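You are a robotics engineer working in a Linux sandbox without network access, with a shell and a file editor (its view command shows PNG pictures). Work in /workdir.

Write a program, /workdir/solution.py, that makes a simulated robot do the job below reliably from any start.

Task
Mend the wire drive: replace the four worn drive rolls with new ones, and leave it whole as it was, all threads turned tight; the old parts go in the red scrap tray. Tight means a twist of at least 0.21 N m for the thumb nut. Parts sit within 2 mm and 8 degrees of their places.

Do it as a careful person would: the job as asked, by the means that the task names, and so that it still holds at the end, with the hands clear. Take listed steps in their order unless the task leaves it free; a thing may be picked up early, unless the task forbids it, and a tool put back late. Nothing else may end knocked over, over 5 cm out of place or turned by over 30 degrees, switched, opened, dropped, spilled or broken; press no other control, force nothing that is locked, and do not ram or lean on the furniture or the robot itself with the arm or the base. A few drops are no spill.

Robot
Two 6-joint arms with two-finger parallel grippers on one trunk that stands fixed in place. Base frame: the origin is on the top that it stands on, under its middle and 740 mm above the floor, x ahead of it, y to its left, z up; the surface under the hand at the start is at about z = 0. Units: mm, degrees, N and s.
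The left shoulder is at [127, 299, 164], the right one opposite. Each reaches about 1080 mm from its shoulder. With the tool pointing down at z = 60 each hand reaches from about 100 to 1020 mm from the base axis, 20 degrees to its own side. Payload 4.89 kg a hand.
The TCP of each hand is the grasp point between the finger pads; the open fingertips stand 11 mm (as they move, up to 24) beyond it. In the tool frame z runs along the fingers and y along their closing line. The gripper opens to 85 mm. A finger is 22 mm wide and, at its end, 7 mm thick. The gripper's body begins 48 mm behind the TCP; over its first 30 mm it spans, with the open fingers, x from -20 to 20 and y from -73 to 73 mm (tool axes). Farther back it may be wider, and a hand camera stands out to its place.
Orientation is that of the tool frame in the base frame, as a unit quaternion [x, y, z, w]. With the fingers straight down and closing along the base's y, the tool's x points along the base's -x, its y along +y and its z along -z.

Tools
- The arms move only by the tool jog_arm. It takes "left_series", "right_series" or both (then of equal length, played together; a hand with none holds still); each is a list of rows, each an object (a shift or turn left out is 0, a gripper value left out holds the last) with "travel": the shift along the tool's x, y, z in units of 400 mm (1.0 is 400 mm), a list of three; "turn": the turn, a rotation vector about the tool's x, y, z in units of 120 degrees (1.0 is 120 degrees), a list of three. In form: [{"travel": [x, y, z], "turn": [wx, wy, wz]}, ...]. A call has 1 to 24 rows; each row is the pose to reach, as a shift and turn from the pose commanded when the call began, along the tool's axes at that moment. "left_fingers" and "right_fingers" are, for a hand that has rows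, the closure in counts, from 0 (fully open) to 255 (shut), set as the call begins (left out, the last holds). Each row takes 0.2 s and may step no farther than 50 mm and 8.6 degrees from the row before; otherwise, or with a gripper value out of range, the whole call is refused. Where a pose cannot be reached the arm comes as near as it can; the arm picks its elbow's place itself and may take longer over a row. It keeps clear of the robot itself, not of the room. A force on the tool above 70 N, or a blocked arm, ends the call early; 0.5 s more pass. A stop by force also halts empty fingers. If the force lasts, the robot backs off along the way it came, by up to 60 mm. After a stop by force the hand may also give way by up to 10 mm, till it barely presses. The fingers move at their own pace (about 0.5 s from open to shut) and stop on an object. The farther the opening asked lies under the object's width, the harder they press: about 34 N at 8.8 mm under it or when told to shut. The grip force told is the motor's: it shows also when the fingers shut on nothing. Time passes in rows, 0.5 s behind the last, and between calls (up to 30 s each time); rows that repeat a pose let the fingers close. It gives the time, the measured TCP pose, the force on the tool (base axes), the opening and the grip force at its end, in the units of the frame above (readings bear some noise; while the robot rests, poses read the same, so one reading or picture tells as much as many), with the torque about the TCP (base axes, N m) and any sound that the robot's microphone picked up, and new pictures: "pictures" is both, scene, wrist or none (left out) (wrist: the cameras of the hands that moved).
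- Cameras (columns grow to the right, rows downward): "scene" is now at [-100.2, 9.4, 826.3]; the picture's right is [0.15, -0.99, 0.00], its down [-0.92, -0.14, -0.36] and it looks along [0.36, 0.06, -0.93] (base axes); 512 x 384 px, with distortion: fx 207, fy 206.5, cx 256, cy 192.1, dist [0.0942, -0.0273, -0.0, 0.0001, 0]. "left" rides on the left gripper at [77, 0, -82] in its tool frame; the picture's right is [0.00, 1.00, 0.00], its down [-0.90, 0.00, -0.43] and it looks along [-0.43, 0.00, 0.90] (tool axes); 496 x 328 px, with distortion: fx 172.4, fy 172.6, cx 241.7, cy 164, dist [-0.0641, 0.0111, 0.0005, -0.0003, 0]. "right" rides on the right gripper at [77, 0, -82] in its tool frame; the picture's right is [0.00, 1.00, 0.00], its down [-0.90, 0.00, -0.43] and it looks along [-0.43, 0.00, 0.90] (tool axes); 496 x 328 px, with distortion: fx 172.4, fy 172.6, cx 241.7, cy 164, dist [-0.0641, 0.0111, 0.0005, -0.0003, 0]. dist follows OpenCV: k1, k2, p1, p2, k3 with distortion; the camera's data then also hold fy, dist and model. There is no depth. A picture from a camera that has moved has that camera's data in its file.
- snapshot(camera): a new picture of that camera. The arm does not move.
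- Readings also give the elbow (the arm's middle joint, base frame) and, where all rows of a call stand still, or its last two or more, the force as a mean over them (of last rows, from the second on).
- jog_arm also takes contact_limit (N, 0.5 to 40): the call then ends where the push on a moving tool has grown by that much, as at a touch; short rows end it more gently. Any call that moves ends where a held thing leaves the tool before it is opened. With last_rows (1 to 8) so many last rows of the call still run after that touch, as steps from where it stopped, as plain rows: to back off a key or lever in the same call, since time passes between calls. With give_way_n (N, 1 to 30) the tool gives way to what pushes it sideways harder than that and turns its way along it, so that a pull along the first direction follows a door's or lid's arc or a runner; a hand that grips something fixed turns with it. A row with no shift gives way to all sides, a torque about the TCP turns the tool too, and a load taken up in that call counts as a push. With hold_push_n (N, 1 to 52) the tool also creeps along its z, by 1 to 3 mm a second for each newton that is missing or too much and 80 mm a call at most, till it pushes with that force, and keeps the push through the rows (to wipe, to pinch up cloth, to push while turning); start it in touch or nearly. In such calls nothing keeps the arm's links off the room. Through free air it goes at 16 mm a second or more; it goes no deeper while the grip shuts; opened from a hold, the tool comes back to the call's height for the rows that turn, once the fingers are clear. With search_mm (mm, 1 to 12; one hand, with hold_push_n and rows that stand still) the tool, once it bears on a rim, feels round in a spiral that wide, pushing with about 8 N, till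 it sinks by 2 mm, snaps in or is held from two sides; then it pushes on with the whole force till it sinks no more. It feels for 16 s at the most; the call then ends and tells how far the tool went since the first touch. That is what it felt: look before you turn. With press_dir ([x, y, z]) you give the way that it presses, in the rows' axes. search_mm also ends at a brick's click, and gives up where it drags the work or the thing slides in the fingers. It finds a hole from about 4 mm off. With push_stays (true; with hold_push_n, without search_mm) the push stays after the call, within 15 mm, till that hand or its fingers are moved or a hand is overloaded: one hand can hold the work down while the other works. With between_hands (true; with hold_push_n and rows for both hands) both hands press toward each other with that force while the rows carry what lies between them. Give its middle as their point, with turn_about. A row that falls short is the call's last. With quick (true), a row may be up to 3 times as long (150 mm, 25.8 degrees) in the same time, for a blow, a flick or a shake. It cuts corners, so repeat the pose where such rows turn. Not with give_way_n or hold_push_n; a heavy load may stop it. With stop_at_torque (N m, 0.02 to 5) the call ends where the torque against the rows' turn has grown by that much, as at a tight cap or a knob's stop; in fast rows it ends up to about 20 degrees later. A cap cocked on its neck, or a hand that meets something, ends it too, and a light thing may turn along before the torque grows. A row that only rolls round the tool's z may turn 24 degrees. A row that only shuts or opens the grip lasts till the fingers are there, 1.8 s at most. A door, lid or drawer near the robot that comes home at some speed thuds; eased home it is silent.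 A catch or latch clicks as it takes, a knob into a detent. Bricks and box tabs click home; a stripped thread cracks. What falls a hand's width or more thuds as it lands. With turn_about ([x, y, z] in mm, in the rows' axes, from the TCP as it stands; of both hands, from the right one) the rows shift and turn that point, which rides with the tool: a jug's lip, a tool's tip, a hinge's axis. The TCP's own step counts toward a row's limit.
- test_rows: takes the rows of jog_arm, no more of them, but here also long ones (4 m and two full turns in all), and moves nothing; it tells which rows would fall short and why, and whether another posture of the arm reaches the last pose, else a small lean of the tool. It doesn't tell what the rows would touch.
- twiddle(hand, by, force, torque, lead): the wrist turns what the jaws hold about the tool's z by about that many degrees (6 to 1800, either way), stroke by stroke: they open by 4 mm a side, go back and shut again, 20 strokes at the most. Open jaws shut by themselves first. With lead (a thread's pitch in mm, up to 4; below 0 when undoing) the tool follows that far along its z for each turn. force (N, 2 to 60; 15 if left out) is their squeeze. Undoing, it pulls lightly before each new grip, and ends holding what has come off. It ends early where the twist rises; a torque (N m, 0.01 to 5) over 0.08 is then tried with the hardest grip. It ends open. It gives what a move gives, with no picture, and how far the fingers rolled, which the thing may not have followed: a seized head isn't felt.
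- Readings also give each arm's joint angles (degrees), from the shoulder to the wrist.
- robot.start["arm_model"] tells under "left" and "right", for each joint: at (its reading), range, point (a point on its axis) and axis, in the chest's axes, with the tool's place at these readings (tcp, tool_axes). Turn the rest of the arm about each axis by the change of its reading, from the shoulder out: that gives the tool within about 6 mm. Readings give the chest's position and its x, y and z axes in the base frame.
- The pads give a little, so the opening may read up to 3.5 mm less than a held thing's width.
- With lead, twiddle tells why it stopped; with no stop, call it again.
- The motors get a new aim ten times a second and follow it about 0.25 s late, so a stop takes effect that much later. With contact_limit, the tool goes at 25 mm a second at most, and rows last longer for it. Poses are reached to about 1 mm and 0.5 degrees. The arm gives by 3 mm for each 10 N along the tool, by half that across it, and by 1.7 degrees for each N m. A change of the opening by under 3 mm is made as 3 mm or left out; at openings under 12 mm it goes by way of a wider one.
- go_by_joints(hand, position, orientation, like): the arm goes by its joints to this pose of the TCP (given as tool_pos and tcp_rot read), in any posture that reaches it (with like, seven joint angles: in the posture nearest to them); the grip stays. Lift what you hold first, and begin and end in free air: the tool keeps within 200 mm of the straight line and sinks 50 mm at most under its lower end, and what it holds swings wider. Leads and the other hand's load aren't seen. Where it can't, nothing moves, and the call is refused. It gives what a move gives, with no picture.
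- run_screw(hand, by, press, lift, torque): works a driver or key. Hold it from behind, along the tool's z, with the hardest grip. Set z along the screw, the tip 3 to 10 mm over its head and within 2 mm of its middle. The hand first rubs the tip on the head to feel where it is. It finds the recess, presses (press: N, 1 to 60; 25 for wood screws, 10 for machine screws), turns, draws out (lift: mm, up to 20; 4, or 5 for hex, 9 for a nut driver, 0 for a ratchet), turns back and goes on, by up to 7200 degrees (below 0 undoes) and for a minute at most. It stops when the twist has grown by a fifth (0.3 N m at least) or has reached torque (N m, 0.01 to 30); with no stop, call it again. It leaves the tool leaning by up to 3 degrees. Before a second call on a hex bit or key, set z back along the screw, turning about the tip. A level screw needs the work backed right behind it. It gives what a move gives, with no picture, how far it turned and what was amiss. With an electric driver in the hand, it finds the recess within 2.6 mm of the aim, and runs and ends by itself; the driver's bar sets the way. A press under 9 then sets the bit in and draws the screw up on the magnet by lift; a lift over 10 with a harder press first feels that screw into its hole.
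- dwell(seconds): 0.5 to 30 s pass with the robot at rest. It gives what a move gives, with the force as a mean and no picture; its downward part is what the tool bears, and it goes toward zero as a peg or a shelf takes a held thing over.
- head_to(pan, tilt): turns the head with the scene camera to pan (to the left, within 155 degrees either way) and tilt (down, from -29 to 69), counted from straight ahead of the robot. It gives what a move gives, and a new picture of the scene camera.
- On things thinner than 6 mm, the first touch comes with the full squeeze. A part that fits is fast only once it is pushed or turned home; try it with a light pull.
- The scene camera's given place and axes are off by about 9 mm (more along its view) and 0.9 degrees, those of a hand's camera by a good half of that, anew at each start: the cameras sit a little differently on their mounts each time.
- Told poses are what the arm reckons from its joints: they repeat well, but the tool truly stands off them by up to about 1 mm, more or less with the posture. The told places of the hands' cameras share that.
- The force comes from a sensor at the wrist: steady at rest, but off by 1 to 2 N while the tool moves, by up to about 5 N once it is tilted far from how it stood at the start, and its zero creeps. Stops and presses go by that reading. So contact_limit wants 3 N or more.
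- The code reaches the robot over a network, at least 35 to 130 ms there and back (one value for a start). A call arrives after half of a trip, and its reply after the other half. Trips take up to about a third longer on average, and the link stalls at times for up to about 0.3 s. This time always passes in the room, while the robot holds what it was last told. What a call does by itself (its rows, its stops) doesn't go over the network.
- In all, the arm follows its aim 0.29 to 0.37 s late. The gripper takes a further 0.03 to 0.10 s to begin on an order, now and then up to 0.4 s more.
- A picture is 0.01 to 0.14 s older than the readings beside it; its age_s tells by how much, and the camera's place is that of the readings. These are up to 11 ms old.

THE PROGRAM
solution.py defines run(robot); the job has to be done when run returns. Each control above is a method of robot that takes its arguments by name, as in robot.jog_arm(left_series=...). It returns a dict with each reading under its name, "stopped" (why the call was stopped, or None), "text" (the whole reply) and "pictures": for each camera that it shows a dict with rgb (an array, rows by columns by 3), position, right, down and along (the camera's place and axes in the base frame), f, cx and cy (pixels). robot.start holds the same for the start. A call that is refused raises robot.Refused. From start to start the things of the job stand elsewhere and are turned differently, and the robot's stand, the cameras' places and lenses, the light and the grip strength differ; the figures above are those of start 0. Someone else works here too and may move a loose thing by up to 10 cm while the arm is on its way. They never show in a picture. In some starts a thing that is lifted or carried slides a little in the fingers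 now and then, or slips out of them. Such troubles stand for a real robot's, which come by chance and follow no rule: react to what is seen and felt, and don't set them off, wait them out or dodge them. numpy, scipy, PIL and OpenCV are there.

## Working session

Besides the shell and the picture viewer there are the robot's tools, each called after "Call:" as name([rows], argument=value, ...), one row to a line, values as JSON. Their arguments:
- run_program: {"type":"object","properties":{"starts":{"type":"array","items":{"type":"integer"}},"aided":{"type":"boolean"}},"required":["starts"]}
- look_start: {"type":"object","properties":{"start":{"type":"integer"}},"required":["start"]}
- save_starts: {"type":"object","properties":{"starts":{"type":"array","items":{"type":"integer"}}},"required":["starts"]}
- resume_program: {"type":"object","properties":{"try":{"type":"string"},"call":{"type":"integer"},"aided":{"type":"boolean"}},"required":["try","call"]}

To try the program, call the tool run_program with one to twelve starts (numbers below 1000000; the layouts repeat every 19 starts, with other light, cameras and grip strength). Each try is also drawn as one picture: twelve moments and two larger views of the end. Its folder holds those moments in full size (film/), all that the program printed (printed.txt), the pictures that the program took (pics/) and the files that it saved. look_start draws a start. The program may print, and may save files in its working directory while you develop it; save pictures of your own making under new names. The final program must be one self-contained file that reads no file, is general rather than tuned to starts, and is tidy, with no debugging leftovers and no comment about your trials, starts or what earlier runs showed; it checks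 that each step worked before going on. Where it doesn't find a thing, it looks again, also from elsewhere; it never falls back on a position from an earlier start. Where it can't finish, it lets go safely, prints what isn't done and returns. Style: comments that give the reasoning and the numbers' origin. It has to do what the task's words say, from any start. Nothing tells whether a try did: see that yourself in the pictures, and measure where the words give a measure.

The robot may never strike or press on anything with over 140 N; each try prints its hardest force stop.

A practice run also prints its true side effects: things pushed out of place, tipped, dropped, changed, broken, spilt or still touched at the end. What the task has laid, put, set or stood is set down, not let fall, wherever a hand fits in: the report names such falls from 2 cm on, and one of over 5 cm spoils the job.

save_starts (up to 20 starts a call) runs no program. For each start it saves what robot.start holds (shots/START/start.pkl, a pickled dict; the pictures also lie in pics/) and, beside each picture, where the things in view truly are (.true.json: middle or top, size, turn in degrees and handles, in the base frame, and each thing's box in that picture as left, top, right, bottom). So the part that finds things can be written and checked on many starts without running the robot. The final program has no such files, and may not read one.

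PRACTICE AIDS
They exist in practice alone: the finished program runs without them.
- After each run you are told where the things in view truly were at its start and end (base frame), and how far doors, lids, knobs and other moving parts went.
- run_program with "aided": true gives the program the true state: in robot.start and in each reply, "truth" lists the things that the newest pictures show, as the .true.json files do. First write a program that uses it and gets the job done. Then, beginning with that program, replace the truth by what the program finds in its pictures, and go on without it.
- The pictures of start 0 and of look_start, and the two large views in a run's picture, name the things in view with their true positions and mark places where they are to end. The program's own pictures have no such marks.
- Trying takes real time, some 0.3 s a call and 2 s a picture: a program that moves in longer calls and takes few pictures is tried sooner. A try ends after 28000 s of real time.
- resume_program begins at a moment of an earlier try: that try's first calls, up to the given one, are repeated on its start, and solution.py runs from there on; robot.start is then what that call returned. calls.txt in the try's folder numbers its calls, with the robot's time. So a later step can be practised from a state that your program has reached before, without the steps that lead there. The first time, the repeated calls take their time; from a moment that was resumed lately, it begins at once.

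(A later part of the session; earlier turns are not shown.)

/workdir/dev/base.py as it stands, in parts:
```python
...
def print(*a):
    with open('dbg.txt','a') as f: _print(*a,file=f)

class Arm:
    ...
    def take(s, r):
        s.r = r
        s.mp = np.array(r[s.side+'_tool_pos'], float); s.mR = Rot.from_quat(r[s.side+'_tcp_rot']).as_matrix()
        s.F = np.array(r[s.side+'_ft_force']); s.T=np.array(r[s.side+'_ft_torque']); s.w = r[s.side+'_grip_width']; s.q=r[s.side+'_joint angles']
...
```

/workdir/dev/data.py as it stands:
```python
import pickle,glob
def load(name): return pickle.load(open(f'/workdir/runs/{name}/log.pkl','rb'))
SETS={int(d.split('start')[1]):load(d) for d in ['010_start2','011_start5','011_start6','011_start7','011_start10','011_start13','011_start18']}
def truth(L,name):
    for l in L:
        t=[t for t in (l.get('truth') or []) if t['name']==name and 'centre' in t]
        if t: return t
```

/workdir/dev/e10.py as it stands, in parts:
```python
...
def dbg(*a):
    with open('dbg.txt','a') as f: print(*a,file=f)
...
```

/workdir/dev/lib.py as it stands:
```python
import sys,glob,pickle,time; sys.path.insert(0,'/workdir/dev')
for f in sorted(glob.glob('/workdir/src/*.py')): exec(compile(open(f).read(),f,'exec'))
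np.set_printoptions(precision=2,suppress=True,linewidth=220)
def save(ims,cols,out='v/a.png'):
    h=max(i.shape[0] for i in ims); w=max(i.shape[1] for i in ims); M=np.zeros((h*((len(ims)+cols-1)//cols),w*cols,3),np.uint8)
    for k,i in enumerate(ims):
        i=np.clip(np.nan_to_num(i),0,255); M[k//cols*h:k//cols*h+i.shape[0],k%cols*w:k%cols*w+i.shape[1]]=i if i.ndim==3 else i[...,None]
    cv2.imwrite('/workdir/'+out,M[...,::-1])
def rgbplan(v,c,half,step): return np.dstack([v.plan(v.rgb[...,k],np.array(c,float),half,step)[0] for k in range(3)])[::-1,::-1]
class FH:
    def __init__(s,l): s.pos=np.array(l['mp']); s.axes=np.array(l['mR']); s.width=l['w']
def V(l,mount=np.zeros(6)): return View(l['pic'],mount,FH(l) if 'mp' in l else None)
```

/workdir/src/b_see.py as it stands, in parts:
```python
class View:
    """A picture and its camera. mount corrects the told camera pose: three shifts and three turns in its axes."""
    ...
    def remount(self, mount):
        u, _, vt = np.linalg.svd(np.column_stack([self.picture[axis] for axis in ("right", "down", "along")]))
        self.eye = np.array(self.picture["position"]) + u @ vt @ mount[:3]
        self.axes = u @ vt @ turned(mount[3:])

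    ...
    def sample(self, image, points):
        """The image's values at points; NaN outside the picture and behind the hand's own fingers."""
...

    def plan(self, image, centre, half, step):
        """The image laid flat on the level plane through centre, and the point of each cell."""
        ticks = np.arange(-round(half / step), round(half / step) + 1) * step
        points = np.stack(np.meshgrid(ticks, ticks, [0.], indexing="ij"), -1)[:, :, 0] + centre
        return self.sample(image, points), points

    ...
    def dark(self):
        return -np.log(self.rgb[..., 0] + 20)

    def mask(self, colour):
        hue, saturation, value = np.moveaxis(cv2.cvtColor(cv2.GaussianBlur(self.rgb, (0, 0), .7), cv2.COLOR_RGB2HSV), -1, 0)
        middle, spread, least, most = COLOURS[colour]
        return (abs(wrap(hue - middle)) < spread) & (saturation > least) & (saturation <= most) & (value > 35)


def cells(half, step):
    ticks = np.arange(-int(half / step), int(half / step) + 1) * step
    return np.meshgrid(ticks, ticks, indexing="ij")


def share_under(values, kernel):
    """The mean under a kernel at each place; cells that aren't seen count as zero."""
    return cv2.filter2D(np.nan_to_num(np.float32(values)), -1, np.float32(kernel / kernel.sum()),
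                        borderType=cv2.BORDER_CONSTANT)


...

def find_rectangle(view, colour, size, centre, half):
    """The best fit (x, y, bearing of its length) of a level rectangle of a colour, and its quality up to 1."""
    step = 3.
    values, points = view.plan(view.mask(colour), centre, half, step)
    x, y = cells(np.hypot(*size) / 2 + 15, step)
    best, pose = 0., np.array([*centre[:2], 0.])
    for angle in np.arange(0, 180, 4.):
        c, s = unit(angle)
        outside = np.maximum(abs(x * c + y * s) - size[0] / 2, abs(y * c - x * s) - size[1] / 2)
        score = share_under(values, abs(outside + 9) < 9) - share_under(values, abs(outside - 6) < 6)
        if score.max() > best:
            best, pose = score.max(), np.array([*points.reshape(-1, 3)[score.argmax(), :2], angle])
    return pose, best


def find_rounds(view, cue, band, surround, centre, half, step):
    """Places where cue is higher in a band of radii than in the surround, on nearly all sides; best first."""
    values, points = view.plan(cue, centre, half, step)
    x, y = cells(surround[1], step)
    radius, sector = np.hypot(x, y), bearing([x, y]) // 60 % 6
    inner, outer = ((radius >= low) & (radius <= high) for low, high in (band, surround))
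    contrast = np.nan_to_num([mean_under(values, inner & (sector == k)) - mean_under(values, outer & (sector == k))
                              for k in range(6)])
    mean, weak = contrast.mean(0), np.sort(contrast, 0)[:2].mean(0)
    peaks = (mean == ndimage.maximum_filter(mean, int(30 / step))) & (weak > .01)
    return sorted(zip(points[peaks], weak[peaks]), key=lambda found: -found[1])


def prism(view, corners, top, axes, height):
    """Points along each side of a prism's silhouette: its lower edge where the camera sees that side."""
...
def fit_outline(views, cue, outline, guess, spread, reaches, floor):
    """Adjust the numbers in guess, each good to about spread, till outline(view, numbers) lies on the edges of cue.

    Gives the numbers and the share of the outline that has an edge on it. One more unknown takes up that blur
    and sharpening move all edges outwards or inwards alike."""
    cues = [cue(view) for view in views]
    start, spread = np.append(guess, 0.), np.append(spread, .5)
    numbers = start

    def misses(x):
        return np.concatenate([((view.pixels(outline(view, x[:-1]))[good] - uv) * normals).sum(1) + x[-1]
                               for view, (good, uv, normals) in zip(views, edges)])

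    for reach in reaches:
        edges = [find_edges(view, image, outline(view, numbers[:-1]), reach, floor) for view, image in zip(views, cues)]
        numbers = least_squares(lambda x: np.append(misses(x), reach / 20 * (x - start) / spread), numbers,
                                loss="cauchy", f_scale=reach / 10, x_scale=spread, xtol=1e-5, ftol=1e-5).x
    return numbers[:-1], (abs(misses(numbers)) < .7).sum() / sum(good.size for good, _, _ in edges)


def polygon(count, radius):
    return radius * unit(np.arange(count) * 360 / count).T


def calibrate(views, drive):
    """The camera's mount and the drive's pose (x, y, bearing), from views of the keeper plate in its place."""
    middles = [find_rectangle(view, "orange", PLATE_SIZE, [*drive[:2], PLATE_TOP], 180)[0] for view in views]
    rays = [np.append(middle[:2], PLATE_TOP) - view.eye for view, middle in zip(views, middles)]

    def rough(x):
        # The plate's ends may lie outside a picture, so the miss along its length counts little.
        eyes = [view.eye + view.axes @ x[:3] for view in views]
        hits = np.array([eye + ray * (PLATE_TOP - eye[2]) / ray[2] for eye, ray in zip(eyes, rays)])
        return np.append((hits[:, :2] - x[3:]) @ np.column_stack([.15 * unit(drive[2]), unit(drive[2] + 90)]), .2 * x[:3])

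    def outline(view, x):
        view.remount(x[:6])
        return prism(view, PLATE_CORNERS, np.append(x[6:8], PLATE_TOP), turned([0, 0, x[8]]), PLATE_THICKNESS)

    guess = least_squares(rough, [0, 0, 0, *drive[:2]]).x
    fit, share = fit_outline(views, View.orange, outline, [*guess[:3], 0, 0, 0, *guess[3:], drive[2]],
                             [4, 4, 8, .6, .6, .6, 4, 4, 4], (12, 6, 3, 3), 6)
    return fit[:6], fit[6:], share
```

View /workdir/v/a.png

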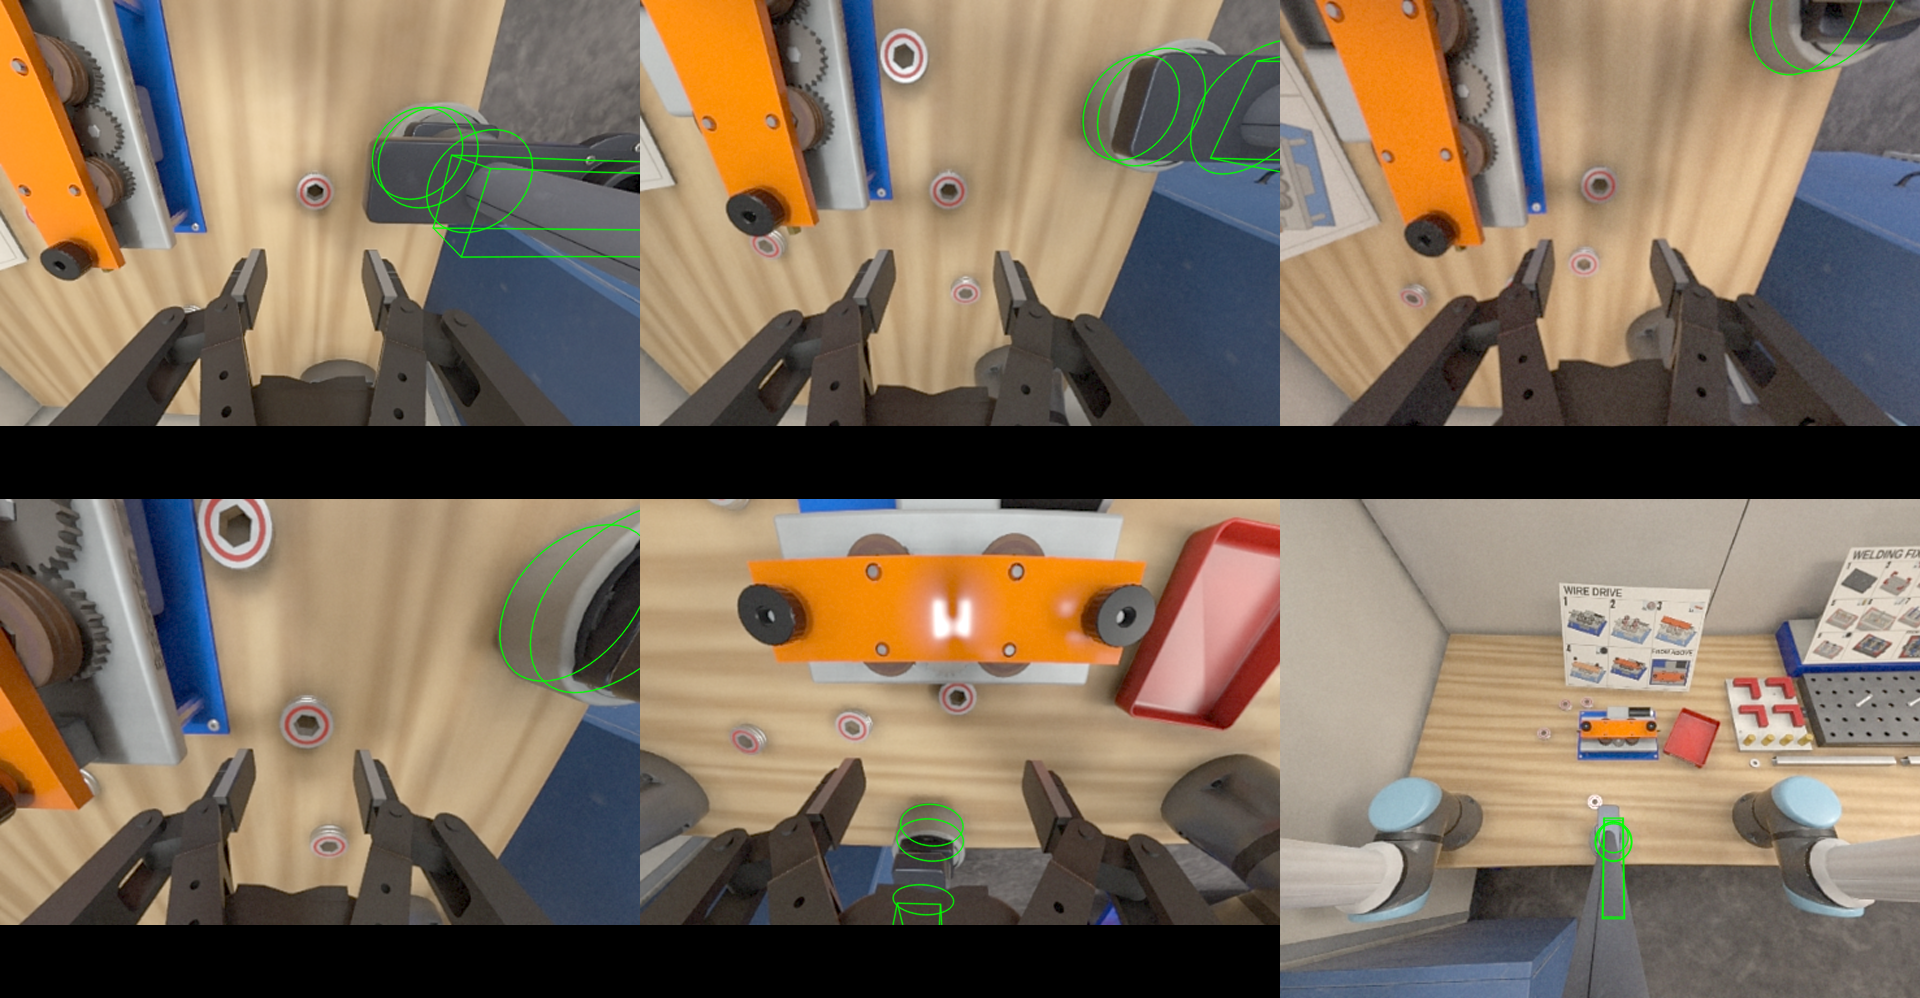

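```bash
cd /workdir
cat dev/e7.py | cut -c1-220 | head -60; sed -n 1,40p dev/e8.py | cut -c1-220; ls runs/008_start0
```

```text
import time
def tw(a,**k):
    t=time.time()
    r=a.robot.twiddle(hand=a.side,**k); a.take(r); brief(a,'twiddle %s %.0fs'%(k,time.time()-t)); a.sync(); return r
def yawto(a,y):
    y0=a.q[0]-a.q[6]; n=int(abs(y-y0)/23)+1
    a.play([(a.p,down(t)) for t in np.linspace(y0,y,n+1)[1:]])
def run(robot):
    a = Arm(robot,'right')
    a.move([250.1,120.5,128],down(90),hold=2); a.move(a.p-[0,0,24],step=1.5,contact_limit=8); brief(a,'plate'); 
    a.move(fingers=cnt(70),hold=1); a.move([250,120,160]); a.sync()
    a.move([370,-80,160],down(0),fingers=cnt(44)); a.move([370,-80,70]); a.snap('nut'); a.move([370,-80,32],step=4,contact_limit=5); a.snap('nut')
    a.move(fingers=255,hold=1); brief(a,'grip'); a.move([370,-80,160]); a.snap('nut held'); a.move([250,28,160]); a.snap('nut held')
    for dx,dy in [(0,0),(1,0),(-1,0),(2,0),(-2,0),(0,1),(0,-1),(0,2),(0,-2),(3,0),(-3,0),(0,0)]:
        a.sync(); a.move([250+dx,28+dy,139],down(),hold=1); p=a.mp.copy()
        a.move(a.p-[0,0,14],step=1,contact_limit=6); brief(a,f'{p[:2]}')
        if (dx,dy)==(0,0): a.snap('nut on')
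        a.sync(); a.move([*a.p[:2],139],step=2,contact_limit=10)
        if a.r['stopped']: brief(a,'  held back')
    a.sync(); a.move([250,28,139],down(),hold=1); a.move(a.p-[0,0,14],step=1,contact_limit=6); brief(a,'on')
    for i in range(4):
        r=tw(a,by=1800,force=20,lead=1.25,torque=0.35)
        if r['stopped']: break
    a.snap('nut done')
    yawto(a,60); a.move([250,28,124],down(60)); a.move(fingers=255,hold=1); brief(a,'grip')
    for k in range(8):
        a.move(R=down(59-k),hold=2); brief(a,'tq')
        if abs(a.T[2])>0.45: break
    a.move(fingers=cnt(44),hold=1); a.snap('end')
def nut(a): return [(t['centre'],t['yaw']) for t in a.r.get('truth',[]) if t['name']=='thumb nut' and t['centre'][2]>50]
def run(robot):
    a = Arm(robot,'right'); y=a.q[0]-a.q[6]
    a.snap(); a.move(hold=2); brief(a,'open %s'%nut(a))
    a.move(fingers=cnt(24),hold=2); brief(a,'grip %s'%nut(a)); print([k for k in a.r if 'left' not in k])
    for k in range(1,16):
        a.move(R=down(y-2*k),hold=2,pictures='wrist'); brief(a,'tq %s'%nut(a))
        if abs(a.T[2])>0.6: break
    a.move(fingers=255,hold=2); brief(a,'hard')
    a.play([(a.p,down(y-2*k+j)) for j in range(1,24)],stop_at_torque=0.2); brief(a,'back'); y=a.q[0]-a.q[6]
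    for k in range(1,12):
        a.move(R=down(y+3*k),hold=2,pictures='wrist'); brief(a,'back %s'%nut(a))
calls.txt
dbg.txt
film
film.png
log.pkl
pics
printed.txt
solution.py
```

```bash
cd /workdir && cat > dev/t7.py <<'E'
from lib import *; from data import *
import warnings; warnings.simplefilter('ignore')
m=np.load('dev/mount0.npy')[:6]; M=pickle.load(open('dev/mounts.pkl','rb'))
Ls=[(l,m) for r in('004','005','006','007','008') for l in load(f'{r}_start0')]+[(l,M[s,l['side']]) for s,L in SETS.items() for l in L if l['tag'] in('survey','high','roll high')]
R={}
for l,m in Ls:
    v=V(l,m); dk=v.dark(); wd=v.mask('wood'); rd=v.mask('red')
    for p,q in find_rounds(v,dk,(9,14),(25,31),np.array([v.eye[0],v.eye[1],11]),min(450,v.eye[2]*1.3),2.):
        if q<.12: continue
        T=[t['name'] for t in l['truth'] if 'centre' in t and t['centre'][2]<14 and np.hypot(*(p[:2]-t['centre'][:2]))<12]
        c=lambda im,r:v.sample(im,p+np.c_[polygon(24,r),np.zeros(24)])
        col=[np.nanmedian(c(v.rgb[...,k],12)) for k in range(3)]; g=np.nanmean(c(wd,32)),np.nanmean(c(rd,32))
        if sum(g)>.45: R.setdefault(T[0] if T else 'false',[]).append([q,*g,col[0],(col[0]-col[1])/(col[1]+20),(col[1]-col[2])/(col[1]+20),np.nanmean(c(dk,12))-np.nanpercentile(c(dk,18),30),np.nanmean(c(wd,12)),np.nanmean(c(rd,12))])
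for k,r in R.items(): print(k,len(r)); print(np.nanpercentile(r,[0,10,50,90,100],axis=0))
E
python dev/t7.py
```

```text
false 427
[[  0.12   0.     0.     1.21  -0.59  -1.24   0.11   0.     0.  ]
 [  0.13   0.2    0.    15.18  -0.36  -0.78   0.2    0.     0.  ]
 [  0.2    0.51   0.03  77.93   0.25   0.17   0.28   0.34   0.  ]
 [  0.39   0.68   0.56 111.83   2.05   0.25   1.     0.78   1.  ]
 [  1.27   1.     1.   154.91   3.56   0.47   1.66   1.     1.  ]]
new drive roll 8
[[  0.15   0.48   0.    63.72   0.27   0.09   0.27   0.26   0.13]
 [  0.15   0.78   0.    66.92   0.28   0.14   0.27   0.29   0.16]
 [  0.16   0.94   0.    81.6    0.35   0.19   0.32   0.35   0.2 ]
 [  0.18   1.     0.   109.04   0.46   0.21   0.38   0.4    0.24]
 [  0.18   1.     0.   154.27   0.58   0.22   0.39   0.45   0.24]]
thumb nut 8
[[ 0.31  0.67  0.   14.06  0.06  0.05  0.55  0.    0.  ]
 [ 0.32  0.68  0.   14.65  0.07  0.05  0.59  0.    0.  ]
 [ 0.47  0.88  0.   22.78  0.08  0.08  0.98  0.18  0.  ]
 [ 1.06  1.    0.   28.49  0.13  0.11  1.13  0.33  0.  ]
 [ 1.09  1.    0.   31.55  0.14  0.11  1.16  0.36  0.  ]]
worn drive roll 31
[[ 0.16  0.    0.53 29.36  0.34  0.1   0.2   0.    0.  ]
 [ 0.21  0.    0.84 32.12  0.35  0.12  0.23  0.    0.  ]
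 [ 0.36  0.    0.92 58.71  0.37  0.14  0.43  0.02  0.  ]
 [ 0.44  0.04  1.   81.84  0.52  0.16  0.57  0.09  0.18]
 [ 0.59  0.1   1.   86.39  0.61  0.18  0.64  0.11  0.24]]
```

```bash
cd /workdir && cat > src/a_head.py <<'E'
"""Mend the wire drive: nuts off, keeper plate off, worn rolls into the tray, new rolls on, plate and nuts back.

One arm works at a time while the other stands aside. Both hand cameras are first calibrated on the keeper plate,
which also places the drive. Every loose part is looked at just before it is gripped, and measured again in the
fingers before it is fitted. Units are mm, degrees, N and N m, in the robot's base frame.
"""
from collections import namedtuple
from itertools import product

import cv2
import numpy as np
from scipy import ndimage
from scipy.optimize import least_squares
from scipy.spatial.transform import Rotation

# The parts, measured in close pictures. width is what the fingers span, opening what they open to round it,
# and period the turn after which a part fits again (a hex bore, the plate's two ends; 0 where any turn will do).
Kind = namedtuple("Kind", "name length width height opening period")
NEW = Kind("new roll", 40., 40., 12., 52., 60)
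WORN = Kind("worn roll", 40., 40., 12., 52., 0)
NUT = Kind("thumb nut", 29.5, 29.5, 18., 46., 0)
PLATE = Kind("keeper plate", 216., 56., 8., 70., 180)
TRAY = Kind("scrap tray", 170., 130., 30., 0., 180)
# A part: the middle of its top face, and the bearing of its length or of a corner of its bore.
Part = namedtuple("Part", "kind top angle")
# A pose of the hand: see tool_axes.
Pose = namedtuple("Pose", "pos yaw tilt")
# A part in the fingers: its top in the tool's axes, its angle less the yaw, and the tilt that holds it level.
Held = namedtuple("Held", "kind offset turn tilt")

# The drive, from the plate's middle: along the plate, across it towards the robot, and up from the bench.
PLATE_TOP = 95.
NUT_SEATS = [np.array([along, 0, 113.]) for along in (-92, 92)]
ROLL_SEATS = [np.array([along, across, 86.]) for along in (-38, 38) for across in (20.5, -20.5)]
DRIVE_BOXES = [((-124, 124), (-115, 58), 4), ((-110, 110), (-60, 52), 60), ((-112, 32), (-108, -60), 52),
               ((-60, 60), (-43, 43), 95), ((-124, 124), (-28, 28), 113)]
PLATE_CORNERS = np.array([[1, -1], [1, 1], [-1, 1], [-1, -1]]) * [PLATE.length / 2, PLATE.width / 2]
RING_RADII, NUT_HEAD, THREAD_PITCH, TRAY_FLOOR = (13.25, 16.25), 11., 1.25, 4.
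LEAFLET_LENGTH, LEAFLET_SLOPE, LEAFLET_LEAN = 420., 298., 27.

# The arms, from robot.start["arm_model"]: link lengths, and the steps from the wrist to the TCP.
UPPER_ARM, FOREARM, SHOULDER_Z = 425., 392., 164.
WRIST_ASIDE, WRIST_AHEAD, WRIST_DROP = 134., 100., 242.
CAMERA_ASIDE, FINGER_HALF = 77., 11.
FINGERS_DOWN = np.diag([-1., 1., -1.])
UP = np.array([0., 0., 1.])
# With the TCP this far over a part's top, the pads cover most of its side and end short of what it lies on.
GRIP_HEIGHT = 13.

# Hue (middle, spread) and saturation (from, to), wide enough for the cameras' casts and for shadows.
COLOURS = {"orange": (20, 10, .72, 1), "red": (0, 12, .4, 1), "wood": (31, 11, .33, .72)}
WOOD = np.array([1.33, 1, .66])


class Trouble(Exception):
    """A step did not work out."""


class Slipped(Trouble):
    """The held part has left the fingers."""


def unit(angle):
    return np.array([np.cos(np.radians(angle)), np.sin(np.radians(angle))])


def level(angle):
    return np.append(unit(angle), 0.)


def bearing(vector):
    return np.degrees(np.arctan2(vector[1], vector[0]))


def apart(a, b):
    return np.hypot(a[0] - b[0], a[1] - b[1])


def wrap(angle, period=360.):
    return (angle + period / 2) % period - period / 2


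def turned(rotvec):
    return cv2.Rodrigues(np.radians(np.asarray(rotvec, float)))[0]


def tool_axes(yaw, tilt=0.):
    """Fingers down, camera looking towards yaw; tilt swings the fingers forward about their closing line."""
    return turned([0, 0, yaw]) @ turned([0, -tilt, 0]) @ FINGERS_DOWN


def raised(pose, by):
    return pose._replace(pos=pose.pos + by * UP)


def finger_reach(width):
    """How far the fingertips stand beyond the TCP: they swing on 57 mm links, 11 mm when open, 24 at most."""
    return np.sqrt(57. ** 2 - (width / 2 - 5.5) ** 2) - 32.8


def polygon(count, radius):
    return radius * unit(np.arange(count) * 360 / count).T


def circle(centre, radius, count=24):
    return centre + np.column_stack([polygon(count, radius), np.zeros(count)])
E
python - <<'E'
s=open('/workdir/src/b_see.py').read()
s=s.replace('''def polygon(count, radius):
    return radius * unit(np.arange(count) * 360 / count).T


''','')
i=s.index('def find_rectangle'); j=s.index('def find_rounds')
s=s[:i]+'''def find_rectangle(view, kind, centre, half):
    """The plate or the tray with its top at the height of centre, or None. Its colour has to fill a band inside the
    outline and to end there. That scores 0.5 to 0.9; printed plates and the red blocks next door stay under 0.35."""
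    step = 3.
    values, points = view.plan(view.mask("orange" if kind is PLATE else "red"), centre, half, step)
    x, y = cells(np.hypot(kind.length, kind.width) / 2 + 15, step)
    best, found = .35, None
    for angle in np.arange(0, 180, 5.):
        c, s = unit(angle)
        outside = np.maximum(abs(x * c + y * s) - kind.length / 2, abs(y * c - x * s) - kind.width / 2)
        inner, outer = abs(outside + 9) < 9, abs(outside - 6) < 6
        score = weigh(values, inner / inner.sum() - outer / outer.sum())
        if score.max() > best:
            best, found = score.max(), Part(kind, points.reshape(-1, 3)[score.argmax()], angle)
    return found


'''+s[j:]
i=s.index('def share_under'); j=s.index('def find_rectangle')
s=s[:i]+'''def weigh(values, kernel):
    """The sum under a kernel at each place; cells that aren't seen count as zero."""
    return cv2.filter2D(np.nan_to_num(np.float32(values)), -1, np.float32(kernel), borderType=cv2.BORDER_CONSTANT)


def mean_under(values, kernel):
    """The mean of the seen cells under a kernel at each place; NaN where less than a third of it is seen."""
    seen = weigh(np.isfinite(values), kernel)
    return weigh(values, kernel) / np.where(seen > kernel.sum() / 3, seen, np.nan)


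'''+s[j:]
s=s.replace('''    def plan(self, image, centre''','''    def mean(self, image, points):
        values = self.sample(image, points)
        return np.nansum(values) / max(np.isfinite(values).sum(), 1)

    def plan(self, image, centre''')
i=s.index('def calibrate')
s=s[:i]+'''def calibrate(views, drive):
    """The camera's mount and the plate's pose, from views of the keeper plate in its place."""
    plates = [(view, find_rectangle(view, PLATE, drive.top, 180)) for view in views]
    rays = [(view, plate.top - view.eye) for view, plate in plates if plate]
    if len(rays) < 3:
        raise Trouble("the keeper plate isn't seen from close by")

    def rough(x):
        # The plate's ends may lie outside a picture, so the miss along its length counts little.
        eyes = [(view.eye + view.axes @ x[:3], ray) for view, ray in rays]
        hits = np.array([eye + ray * (PLATE_TOP - eye[2]) / ray[2] for eye, ray in eyes])
        weights = np.column_stack([.15 * unit(drive.angle), unit(drive.angle + 90)])
        return np.append((hits[:, :2] - x[3:]) @ weights, .2 * x[:3])

    def outline(view, x):
        view.remount(x[:6])
        return prism(view, PLATE_CORNERS, np.append(x[6:8], PLATE_TOP), turned([0, 0, x[8]]), PLATE.height)

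    guess = least_squares(rough, [0, 0, 0, *drive.top[:2]]).x
    fit, share = fit_outline(views, View.orange, outline, [*guess[:3], 0, 0, 0, *guess[3:], drive.angle],
                             [4, 4, 8, .6, .6, .6, 4, 4, 4], (12, 6, 3, 3), 6)
    dbg("calibrate", fit, round(share, 2), len(rays))  #D
    if share < .45:
        raise Trouble("the hand camera could not be calibrated")
    return fit[:6], Part(PLATE, np.append(fit[6:8], PLATE_TOP), fit[8])


def find_parts(view, centre, half):
    """The rolls and nuts that lie on the bench or in the tray."""
    crimson, dark = view.crimson(), view.dark()
    wood, red = view.mask("wood"), view.mask("red")
    centre = np.array([*centre[:2], NEW.height])
    parts = []

    def tint(top, radius):
        """Red over green and green over blue, as shares: near 0 on steel and black plastic, 0.3 each on wood."""
        r, g, b = (view.mean(view.rgb[..., k], circle(top, radius)) for k in range(3))
        return (r - g) / (g + 20), (g - b) / (g + 20)

    for top, contrast in find_rounds(view, crimson, (12, 17), (20, 27), centre, half, 2.):
        inward = view.mean(crimson, circle(top, 14.5)) - view.mean(crimson, circle(top, 6))
        if min(contrast, inward) > .07 and view.mean(wood, circle(top, 32)) > .45 and -.15 < tint(top, 16)[1] < .26:
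            parts.append(Part(NEW, top, hex_angle(view, top, -1)[0]))
    for top, contrast in find_rounds(view, dark, (8, 14), (25, 31), centre, half, 2.):
        if contrast < .15 or any(apart(top, part.top) < 25 for part in parts):
            continue
        if view.mean(wood | red, circle(top, 32)) < .6 or view.mean(wood | red, circle(top, 11)) > .45:
            continue
        rusty, yellow = tint(top, 11)
        if contrast > .25 and abs(rusty) < .22 and abs(yellow) < .2:
            # It was found at the height of a roll's top: follow the ray up to its own.
            parts.append(Part(NUT, top + (view.eye - top) * (NUT.height - top[2]) / (view.eye[2] - top[2]), 0.))
        elif .25 < rusty < .75 and 0 < yellow < .22:
            parts.append(Part(WORN, top, 0.))
    return parts


def hex_angle(view, top, sign):
    """The bearing of a corner of a bright (sign 1) or dark (-1) hexagon 17 mm across, and how clearly it shows:
    the phase and the height of the sixth harmonic of the brightness round its edge."""
    rim = np.mean([view.sample(view.rgb[..., 2], circle(top, r, 120)) for r in np.arange(7.5, 10.6, .5)], 0)
    harmonic = sign * 2 * np.mean(np.nan_to_num(rim) * np.exp(6j * np.radians(np.arange(120) * 3)))
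    return np.degrees(np.angle(harmonic)) / 6, abs(harmonic)


def measure(view, part, yaw=0., tilt=0., loose=False):
    """Fit a part's outline to a close view. Gives the part and its tilt, or None where it isn't there.

    Only a loose part, one that may have slid between fingers at that yaw, is free in its height and tilt."""
    kind = part.kind

    def outline(view, x):
        axes = turned(-x[4] * level(yaw + 90)) @ turned([0, 0, x[3]])
        if kind is PLATE:
            return prism(view, PLATE_CORNERS, x[:3], axes, PLATE.height)
        if kind is NEW:
            inner, outer = (prism(view, polygon(24, radius), x[:3], axes, 0.) for radius in RING_RADII)
            return np.concatenate([outer, inner[:, ::-1]])
        return prism(view, polygon(24, kind.width / 2), x[:3], axes, min(kind.height, NUT_HEAD))

    # The least drop of the cue from one pixel to the next that counts as an edge: some times its grain.
    cue, floor = {PLATE: (View.orange, 4), NEW: (View.crimson, .03)}.get(kind, (View.dark, .04))
    free = 1. if loose and kind in (NEW, PLATE) else 1e-4
    spread = [4, 4, 4 * free, 3 if kind is PLATE else 1e-4, 5 * free]
    fit, share = fit_outline([view], cue, outline, [*part.top, part.angle, tilt], spread,
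                             (12, 6, 3, 2) if kind is PLATE else (6, 4, 2, 2), floor)
    dbg("  measure", kind.name, fit, round(share, 2))  #D
    if share < .4:
        return None
    return Part(kind, fit[:3], hex_angle(view, fit[:3], -1)[0] if kind is NEW else fit[3]), fit[4]
'''
s=s.replace('''        numbers = least_squares(lambda x: np.append(misses(x), reach / 20 * (x - start) / spread), numbers,
                                loss="cauchy", f_scale=reach / 10, x_scale=spread, xtol=1e-5, ftol=1e-5).x
''','''        numbers = least_squares(cost, numbers, args=(reach / 10,), x_scale=spread, ftol=1e-5, max_nfev=40).x
''').replace('''    for reach in reaches:
        edges =''','''    def cost(x, scale):
        # Misses of much more than scale are other things' edges and count little.
        miss = misses(x) / scale
        return np.append(np.sign(miss) * np.sqrt(np.log1p(miss ** 2)), (x - start) / spread)

    for reach in reaches:
        edges =''').replace("np.append(spread, .5)","np.append(spread, .1)")
open('/workdir/src/b_see.py','w').write(s)
E
cat > src/c_hand.py <<'E'


class Hand:
    """One arm. It keeps the commanded pose (aim), since the rows of jog_arm count from there."""

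    def __init__(self, robot, side):
        self.robot, self.side = robot, side
        self.sign = 1 if side == "left" else -1
        self.base = np.array(robot.start["arm_model"][side]["point"][0][:2])
        self.mount = np.zeros(6)
        self.drive = None
        self.read(robot.start)
        self.sync()

    def read(self, reply):
        self.reply = reply
        self.pos = np.array(reply[self.side + "_tool_pos"])
        self.axes = Rotation.from_quat(reply[self.side + "_tcp_rot"]).as_matrix()
        self.width = reply[self.side + "_grip_width"]
        self.twist = reply[self.side + "_ft_torque"][2]
        joints = reply[self.side + "_joint angles"]
        # The wrist turns almost a full circle, so the joints decide on which lap the yaw is.
        lap = self.sign * (joints[6] - joints[0])
        self.yaw = lap + wrap(bearing(self.axes[:, 1]) - 90 - lap)
        self.tilt = np.degrees(np.arctan2(-self.axes[2, 0], -self.axes[2, 2]))

    def sync(self):
        self.aim = Pose(self.pos, self.yaw, self.tilt if abs(self.tilt) > 1.5 else 0.)
        self.aim_axes = self.axes

    def rows(self, poses):
        back = self.aim_axes.T
        return [{"travel": (back @ (pos - self.aim.pos) / 400).tolist(),
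                 "turn": (Rotation.from_matrix(back @ tool_axes(yaw, tilt)).as_rotvec(degrees=True) / 120).tolist()}
                for pos, yaw, tilt in poses]

    def play(self, poses, width=None, **options):
        """Run through poses. True if the stop asked for in the options ended it."""
        for first in range(0, len(poses), 24):
            some = poses[first:first + 24]
            options[self.side + "_series"] = self.rows(some)
            if width is not None:
                options[self.side + "_fingers"] = int(round(255 - 3 * width))
            self.read(self.robot.jog_arm(**options))
            why = self.reply["stopped"]
            if why or "out of reach" in self.reply["text"]:
                self.sync()
                if why and "asked" in why:
                    return True
                dbg("STOP", self.pos, self.reply["text"][-900:].replace("\n", " | "))  #D
                raise Trouble(f"the {self.side} arm stopped: {why or 'out of reach'}")
            self.aim, self.aim_axes = some[-1], tool_axes(*some[-1][1:])
        return False

    def move(self, goal, step=45., **options):
        return self.play(line(self.aim, goal, step) + [goal], **options)

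    def fingers(self, width):
        self.play([self.aim], width)

    def reaches(self, poses):
        return "fall short" not in self.robot.test_rows(**{self.side + "_series": self.rows(poses)})["text"]

    def twiddle(self, **options):
        self.read(self.robot.twiddle(hand=self.side, **options))
        self.sync()
        dbg("  twiddle", self.pos, self.width, self.reply["stopped"], self.reply["text"][-150:].replace("\n", " | "))  #D
        return self.reply["stopped"] or ""

    def view(self):
        reply = self.robot.snapshot(camera=self.side)
        log(self, reply)  #D
        return View(reply["pictures"][self.side], self.mount, self)

    def posture(self, pose):
        """Heading of the arm's plane, and the leans of upper arm and forearm from upright."""
        pos = under_wrist(pose)
        away = pos[:2] - self.base
        ahead = np.sqrt(max(away @ away - WRIST_ASIDE ** 2, 0.))
        heading = bearing(away) + self.sign * bearing([ahead, WRIST_ASIDE])
        wrist = np.array([pos[2] + WRIST_DROP - SHOULDER_Z, ahead - WRIST_AHEAD])
        span = np.linalg.norm(wrist)
        cosine = (UPPER_ARM ** 2 + span ** 2 - FOREARM ** 2) / (2 * UPPER_ARM * span)
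        upper = bearing(wrist) - np.degrees(np.arccos(np.clip(cosine, -1, 1)))
        return np.array([heading, upper, bearing(wrist - UPPER_ARM * unit(upper)) % 360])

    def joints(self, posture):
        """Where elbow, wrist and TCP are in a posture."""
        heading, upper, fore = posture
        elbow = UPPER_ARM * unit(upper)
        wrist = elbow + FOREARM * unit(fore)
        points = np.array([[*(self.base + ahead * unit(heading)), SHOULDER_Z + up]
                           for up, ahead in (elbow, wrist, wrist + [-WRIST_DROP, WRIST_AHEAD])])
        points[2, :2] += WRIST_ASIDE * unit(heading - 90 * self.sign)
        return points

    def lapped(self, pose):
        """The same pose with its yaw on the lap that the wrist can take."""
        heading = self.posture(pose)[0]
        return pose._replace(yaw=heading + wrap(pose.yaw - heading))

    def in_range(self, pose, wrist=160.):
        """Neither folded onto its own base, nor stretched straight, nor near the end of the wrist's turn."""
        heading, upper, fore = self.posture(pose)
        pos = under_wrist(pose)
        nearest = np.interp(pos[2], [20, 70], [262, 222])
        return apart(pos, self.base) > nearest and fore - upper > 28 and abs(pose.yaw - heading) < wrist

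    def body(self, pose, width, held):
        """Balls (x, y, z, radius) that cover the fingers, hand, camera, arm and what is held."""
        half, tip = width / 2, finger_reach(width)
        finger = [(7.5, half + 3.5, tip - 3, 4), (7, half + 4, tip - 13, 5), (5, half + 7, tip - 27, 7),
                  (6, half + 9, tip - 40, 10), (8, half + 20, tip - 53, 12), (6, 38 + half / 2, -70, 14),
                  (6, 38 + half / 2, -90, 14), (0, 20, -66, 20)]
        balls = [(sx * x, sy * y, z, r) for x, y, z, r in finger for sx in (-1, 0, 1) for sy in (-1, 1)]
        balls += [(0, 0, -z, 39) for z in (110, 140, 170, 205, 242, 270)]
        balls += [(CAMERA_ASIDE, 0, -100, 22), (50, 0, -112, 12), (-42, -12, -102, 20), (-42, 12, -102, 20)]
        if held:
            kind = held.kind
            rim = np.linspace(*PLATE_CORNERS[[[0, 1], [3, 2]]], 12).reshape(-1, 2) if kind is PLATE else polygon(12, kind.width / 2)
            balls += [(*(held.offset + turned([0, -held.tilt, 0]).T @ [x, y, kind.height]), 0) for x, y in rim]
        balls = np.array(balls, float)
        balls[:, :3] = pose.pos + balls[:, :3] @ tool_axes(*pose[1:]).T
        posture = self.posture(pose)
        elbow, wrist, _ = self.joints(posture)
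        aside = WRIST_ASIDE * level(posture[0] - 90 * self.sign)
        links = [(elbow, wrist, 45, 10), (wrist, wrist + aside, 52, 4), (elbow, elbow + aside, 62, 3)]
        return np.vstack([balls] + [np.linspace([*a, r], [*b, r], count) for a, b, r, count in links])

    def swing(self, posture, yaw):
        """Go to a posture evenly in the joints, so that the elbow never leans out farther than at either end."""
        start = self.posture(self.aim)
        # Five degrees a row keep the hand under the 50 mm that a row may step.
        count = int(max(np.linalg.norm(posture - start) / 5., abs(yaw - self.aim.yaw) / 7)) + 1
        stops = [self.aim] + [Pose(self.joints(start + (posture - start) * t)[2], self.aim.yaw + (yaw - self.aim.yaw) * t, 0.)
                              for t in np.linspace(0, 1, count + 1)[1:]]
        self.play([pose for a, b in zip(stops, stops[1:]) for pose in line(a, b, 49.)])

    def ready(self):
        self.swing(np.array([-30. * self.sign, -8., 80.]), 0.)

    def park(self):
        """Stand upright over the base, then turn the shoulder to the back, clear of the other arm and the wall."""
        for heading in (self.posture(self.aim)[0], -90. * self.sign):
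            self.swing(np.array([heading, -4., 16.]), heading)

    def unpark(self):
        self.swing(np.array([-30. * self.sign, -4., 16.]), -30. * self.sign)
        self.ready()


def under_wrist(pose):
    """Where the TCP would be if the hand hung straight down from the same wrist."""
    return pose.pos - WRIST_DROP * (tool_axes(*pose[1:])[:, 2] + UP)


def line(start, goal, step=45.):
    """Poses from start to goal within the 50 mm and 8.6 degrees that a row may step."""
    turn = np.hypot(goal.yaw - start.yaw, goal.tilt - start.tilt)
    count = int(max(np.linalg.norm(goal.pos - start.pos) / step, turn / 7)) + 1
    return [Pose(*(a + (b - a) * t for a, b in zip(start, goal))) for t in np.linspace(0, 1, count + 1)[1:]]
E
```

```text
(no output)
```

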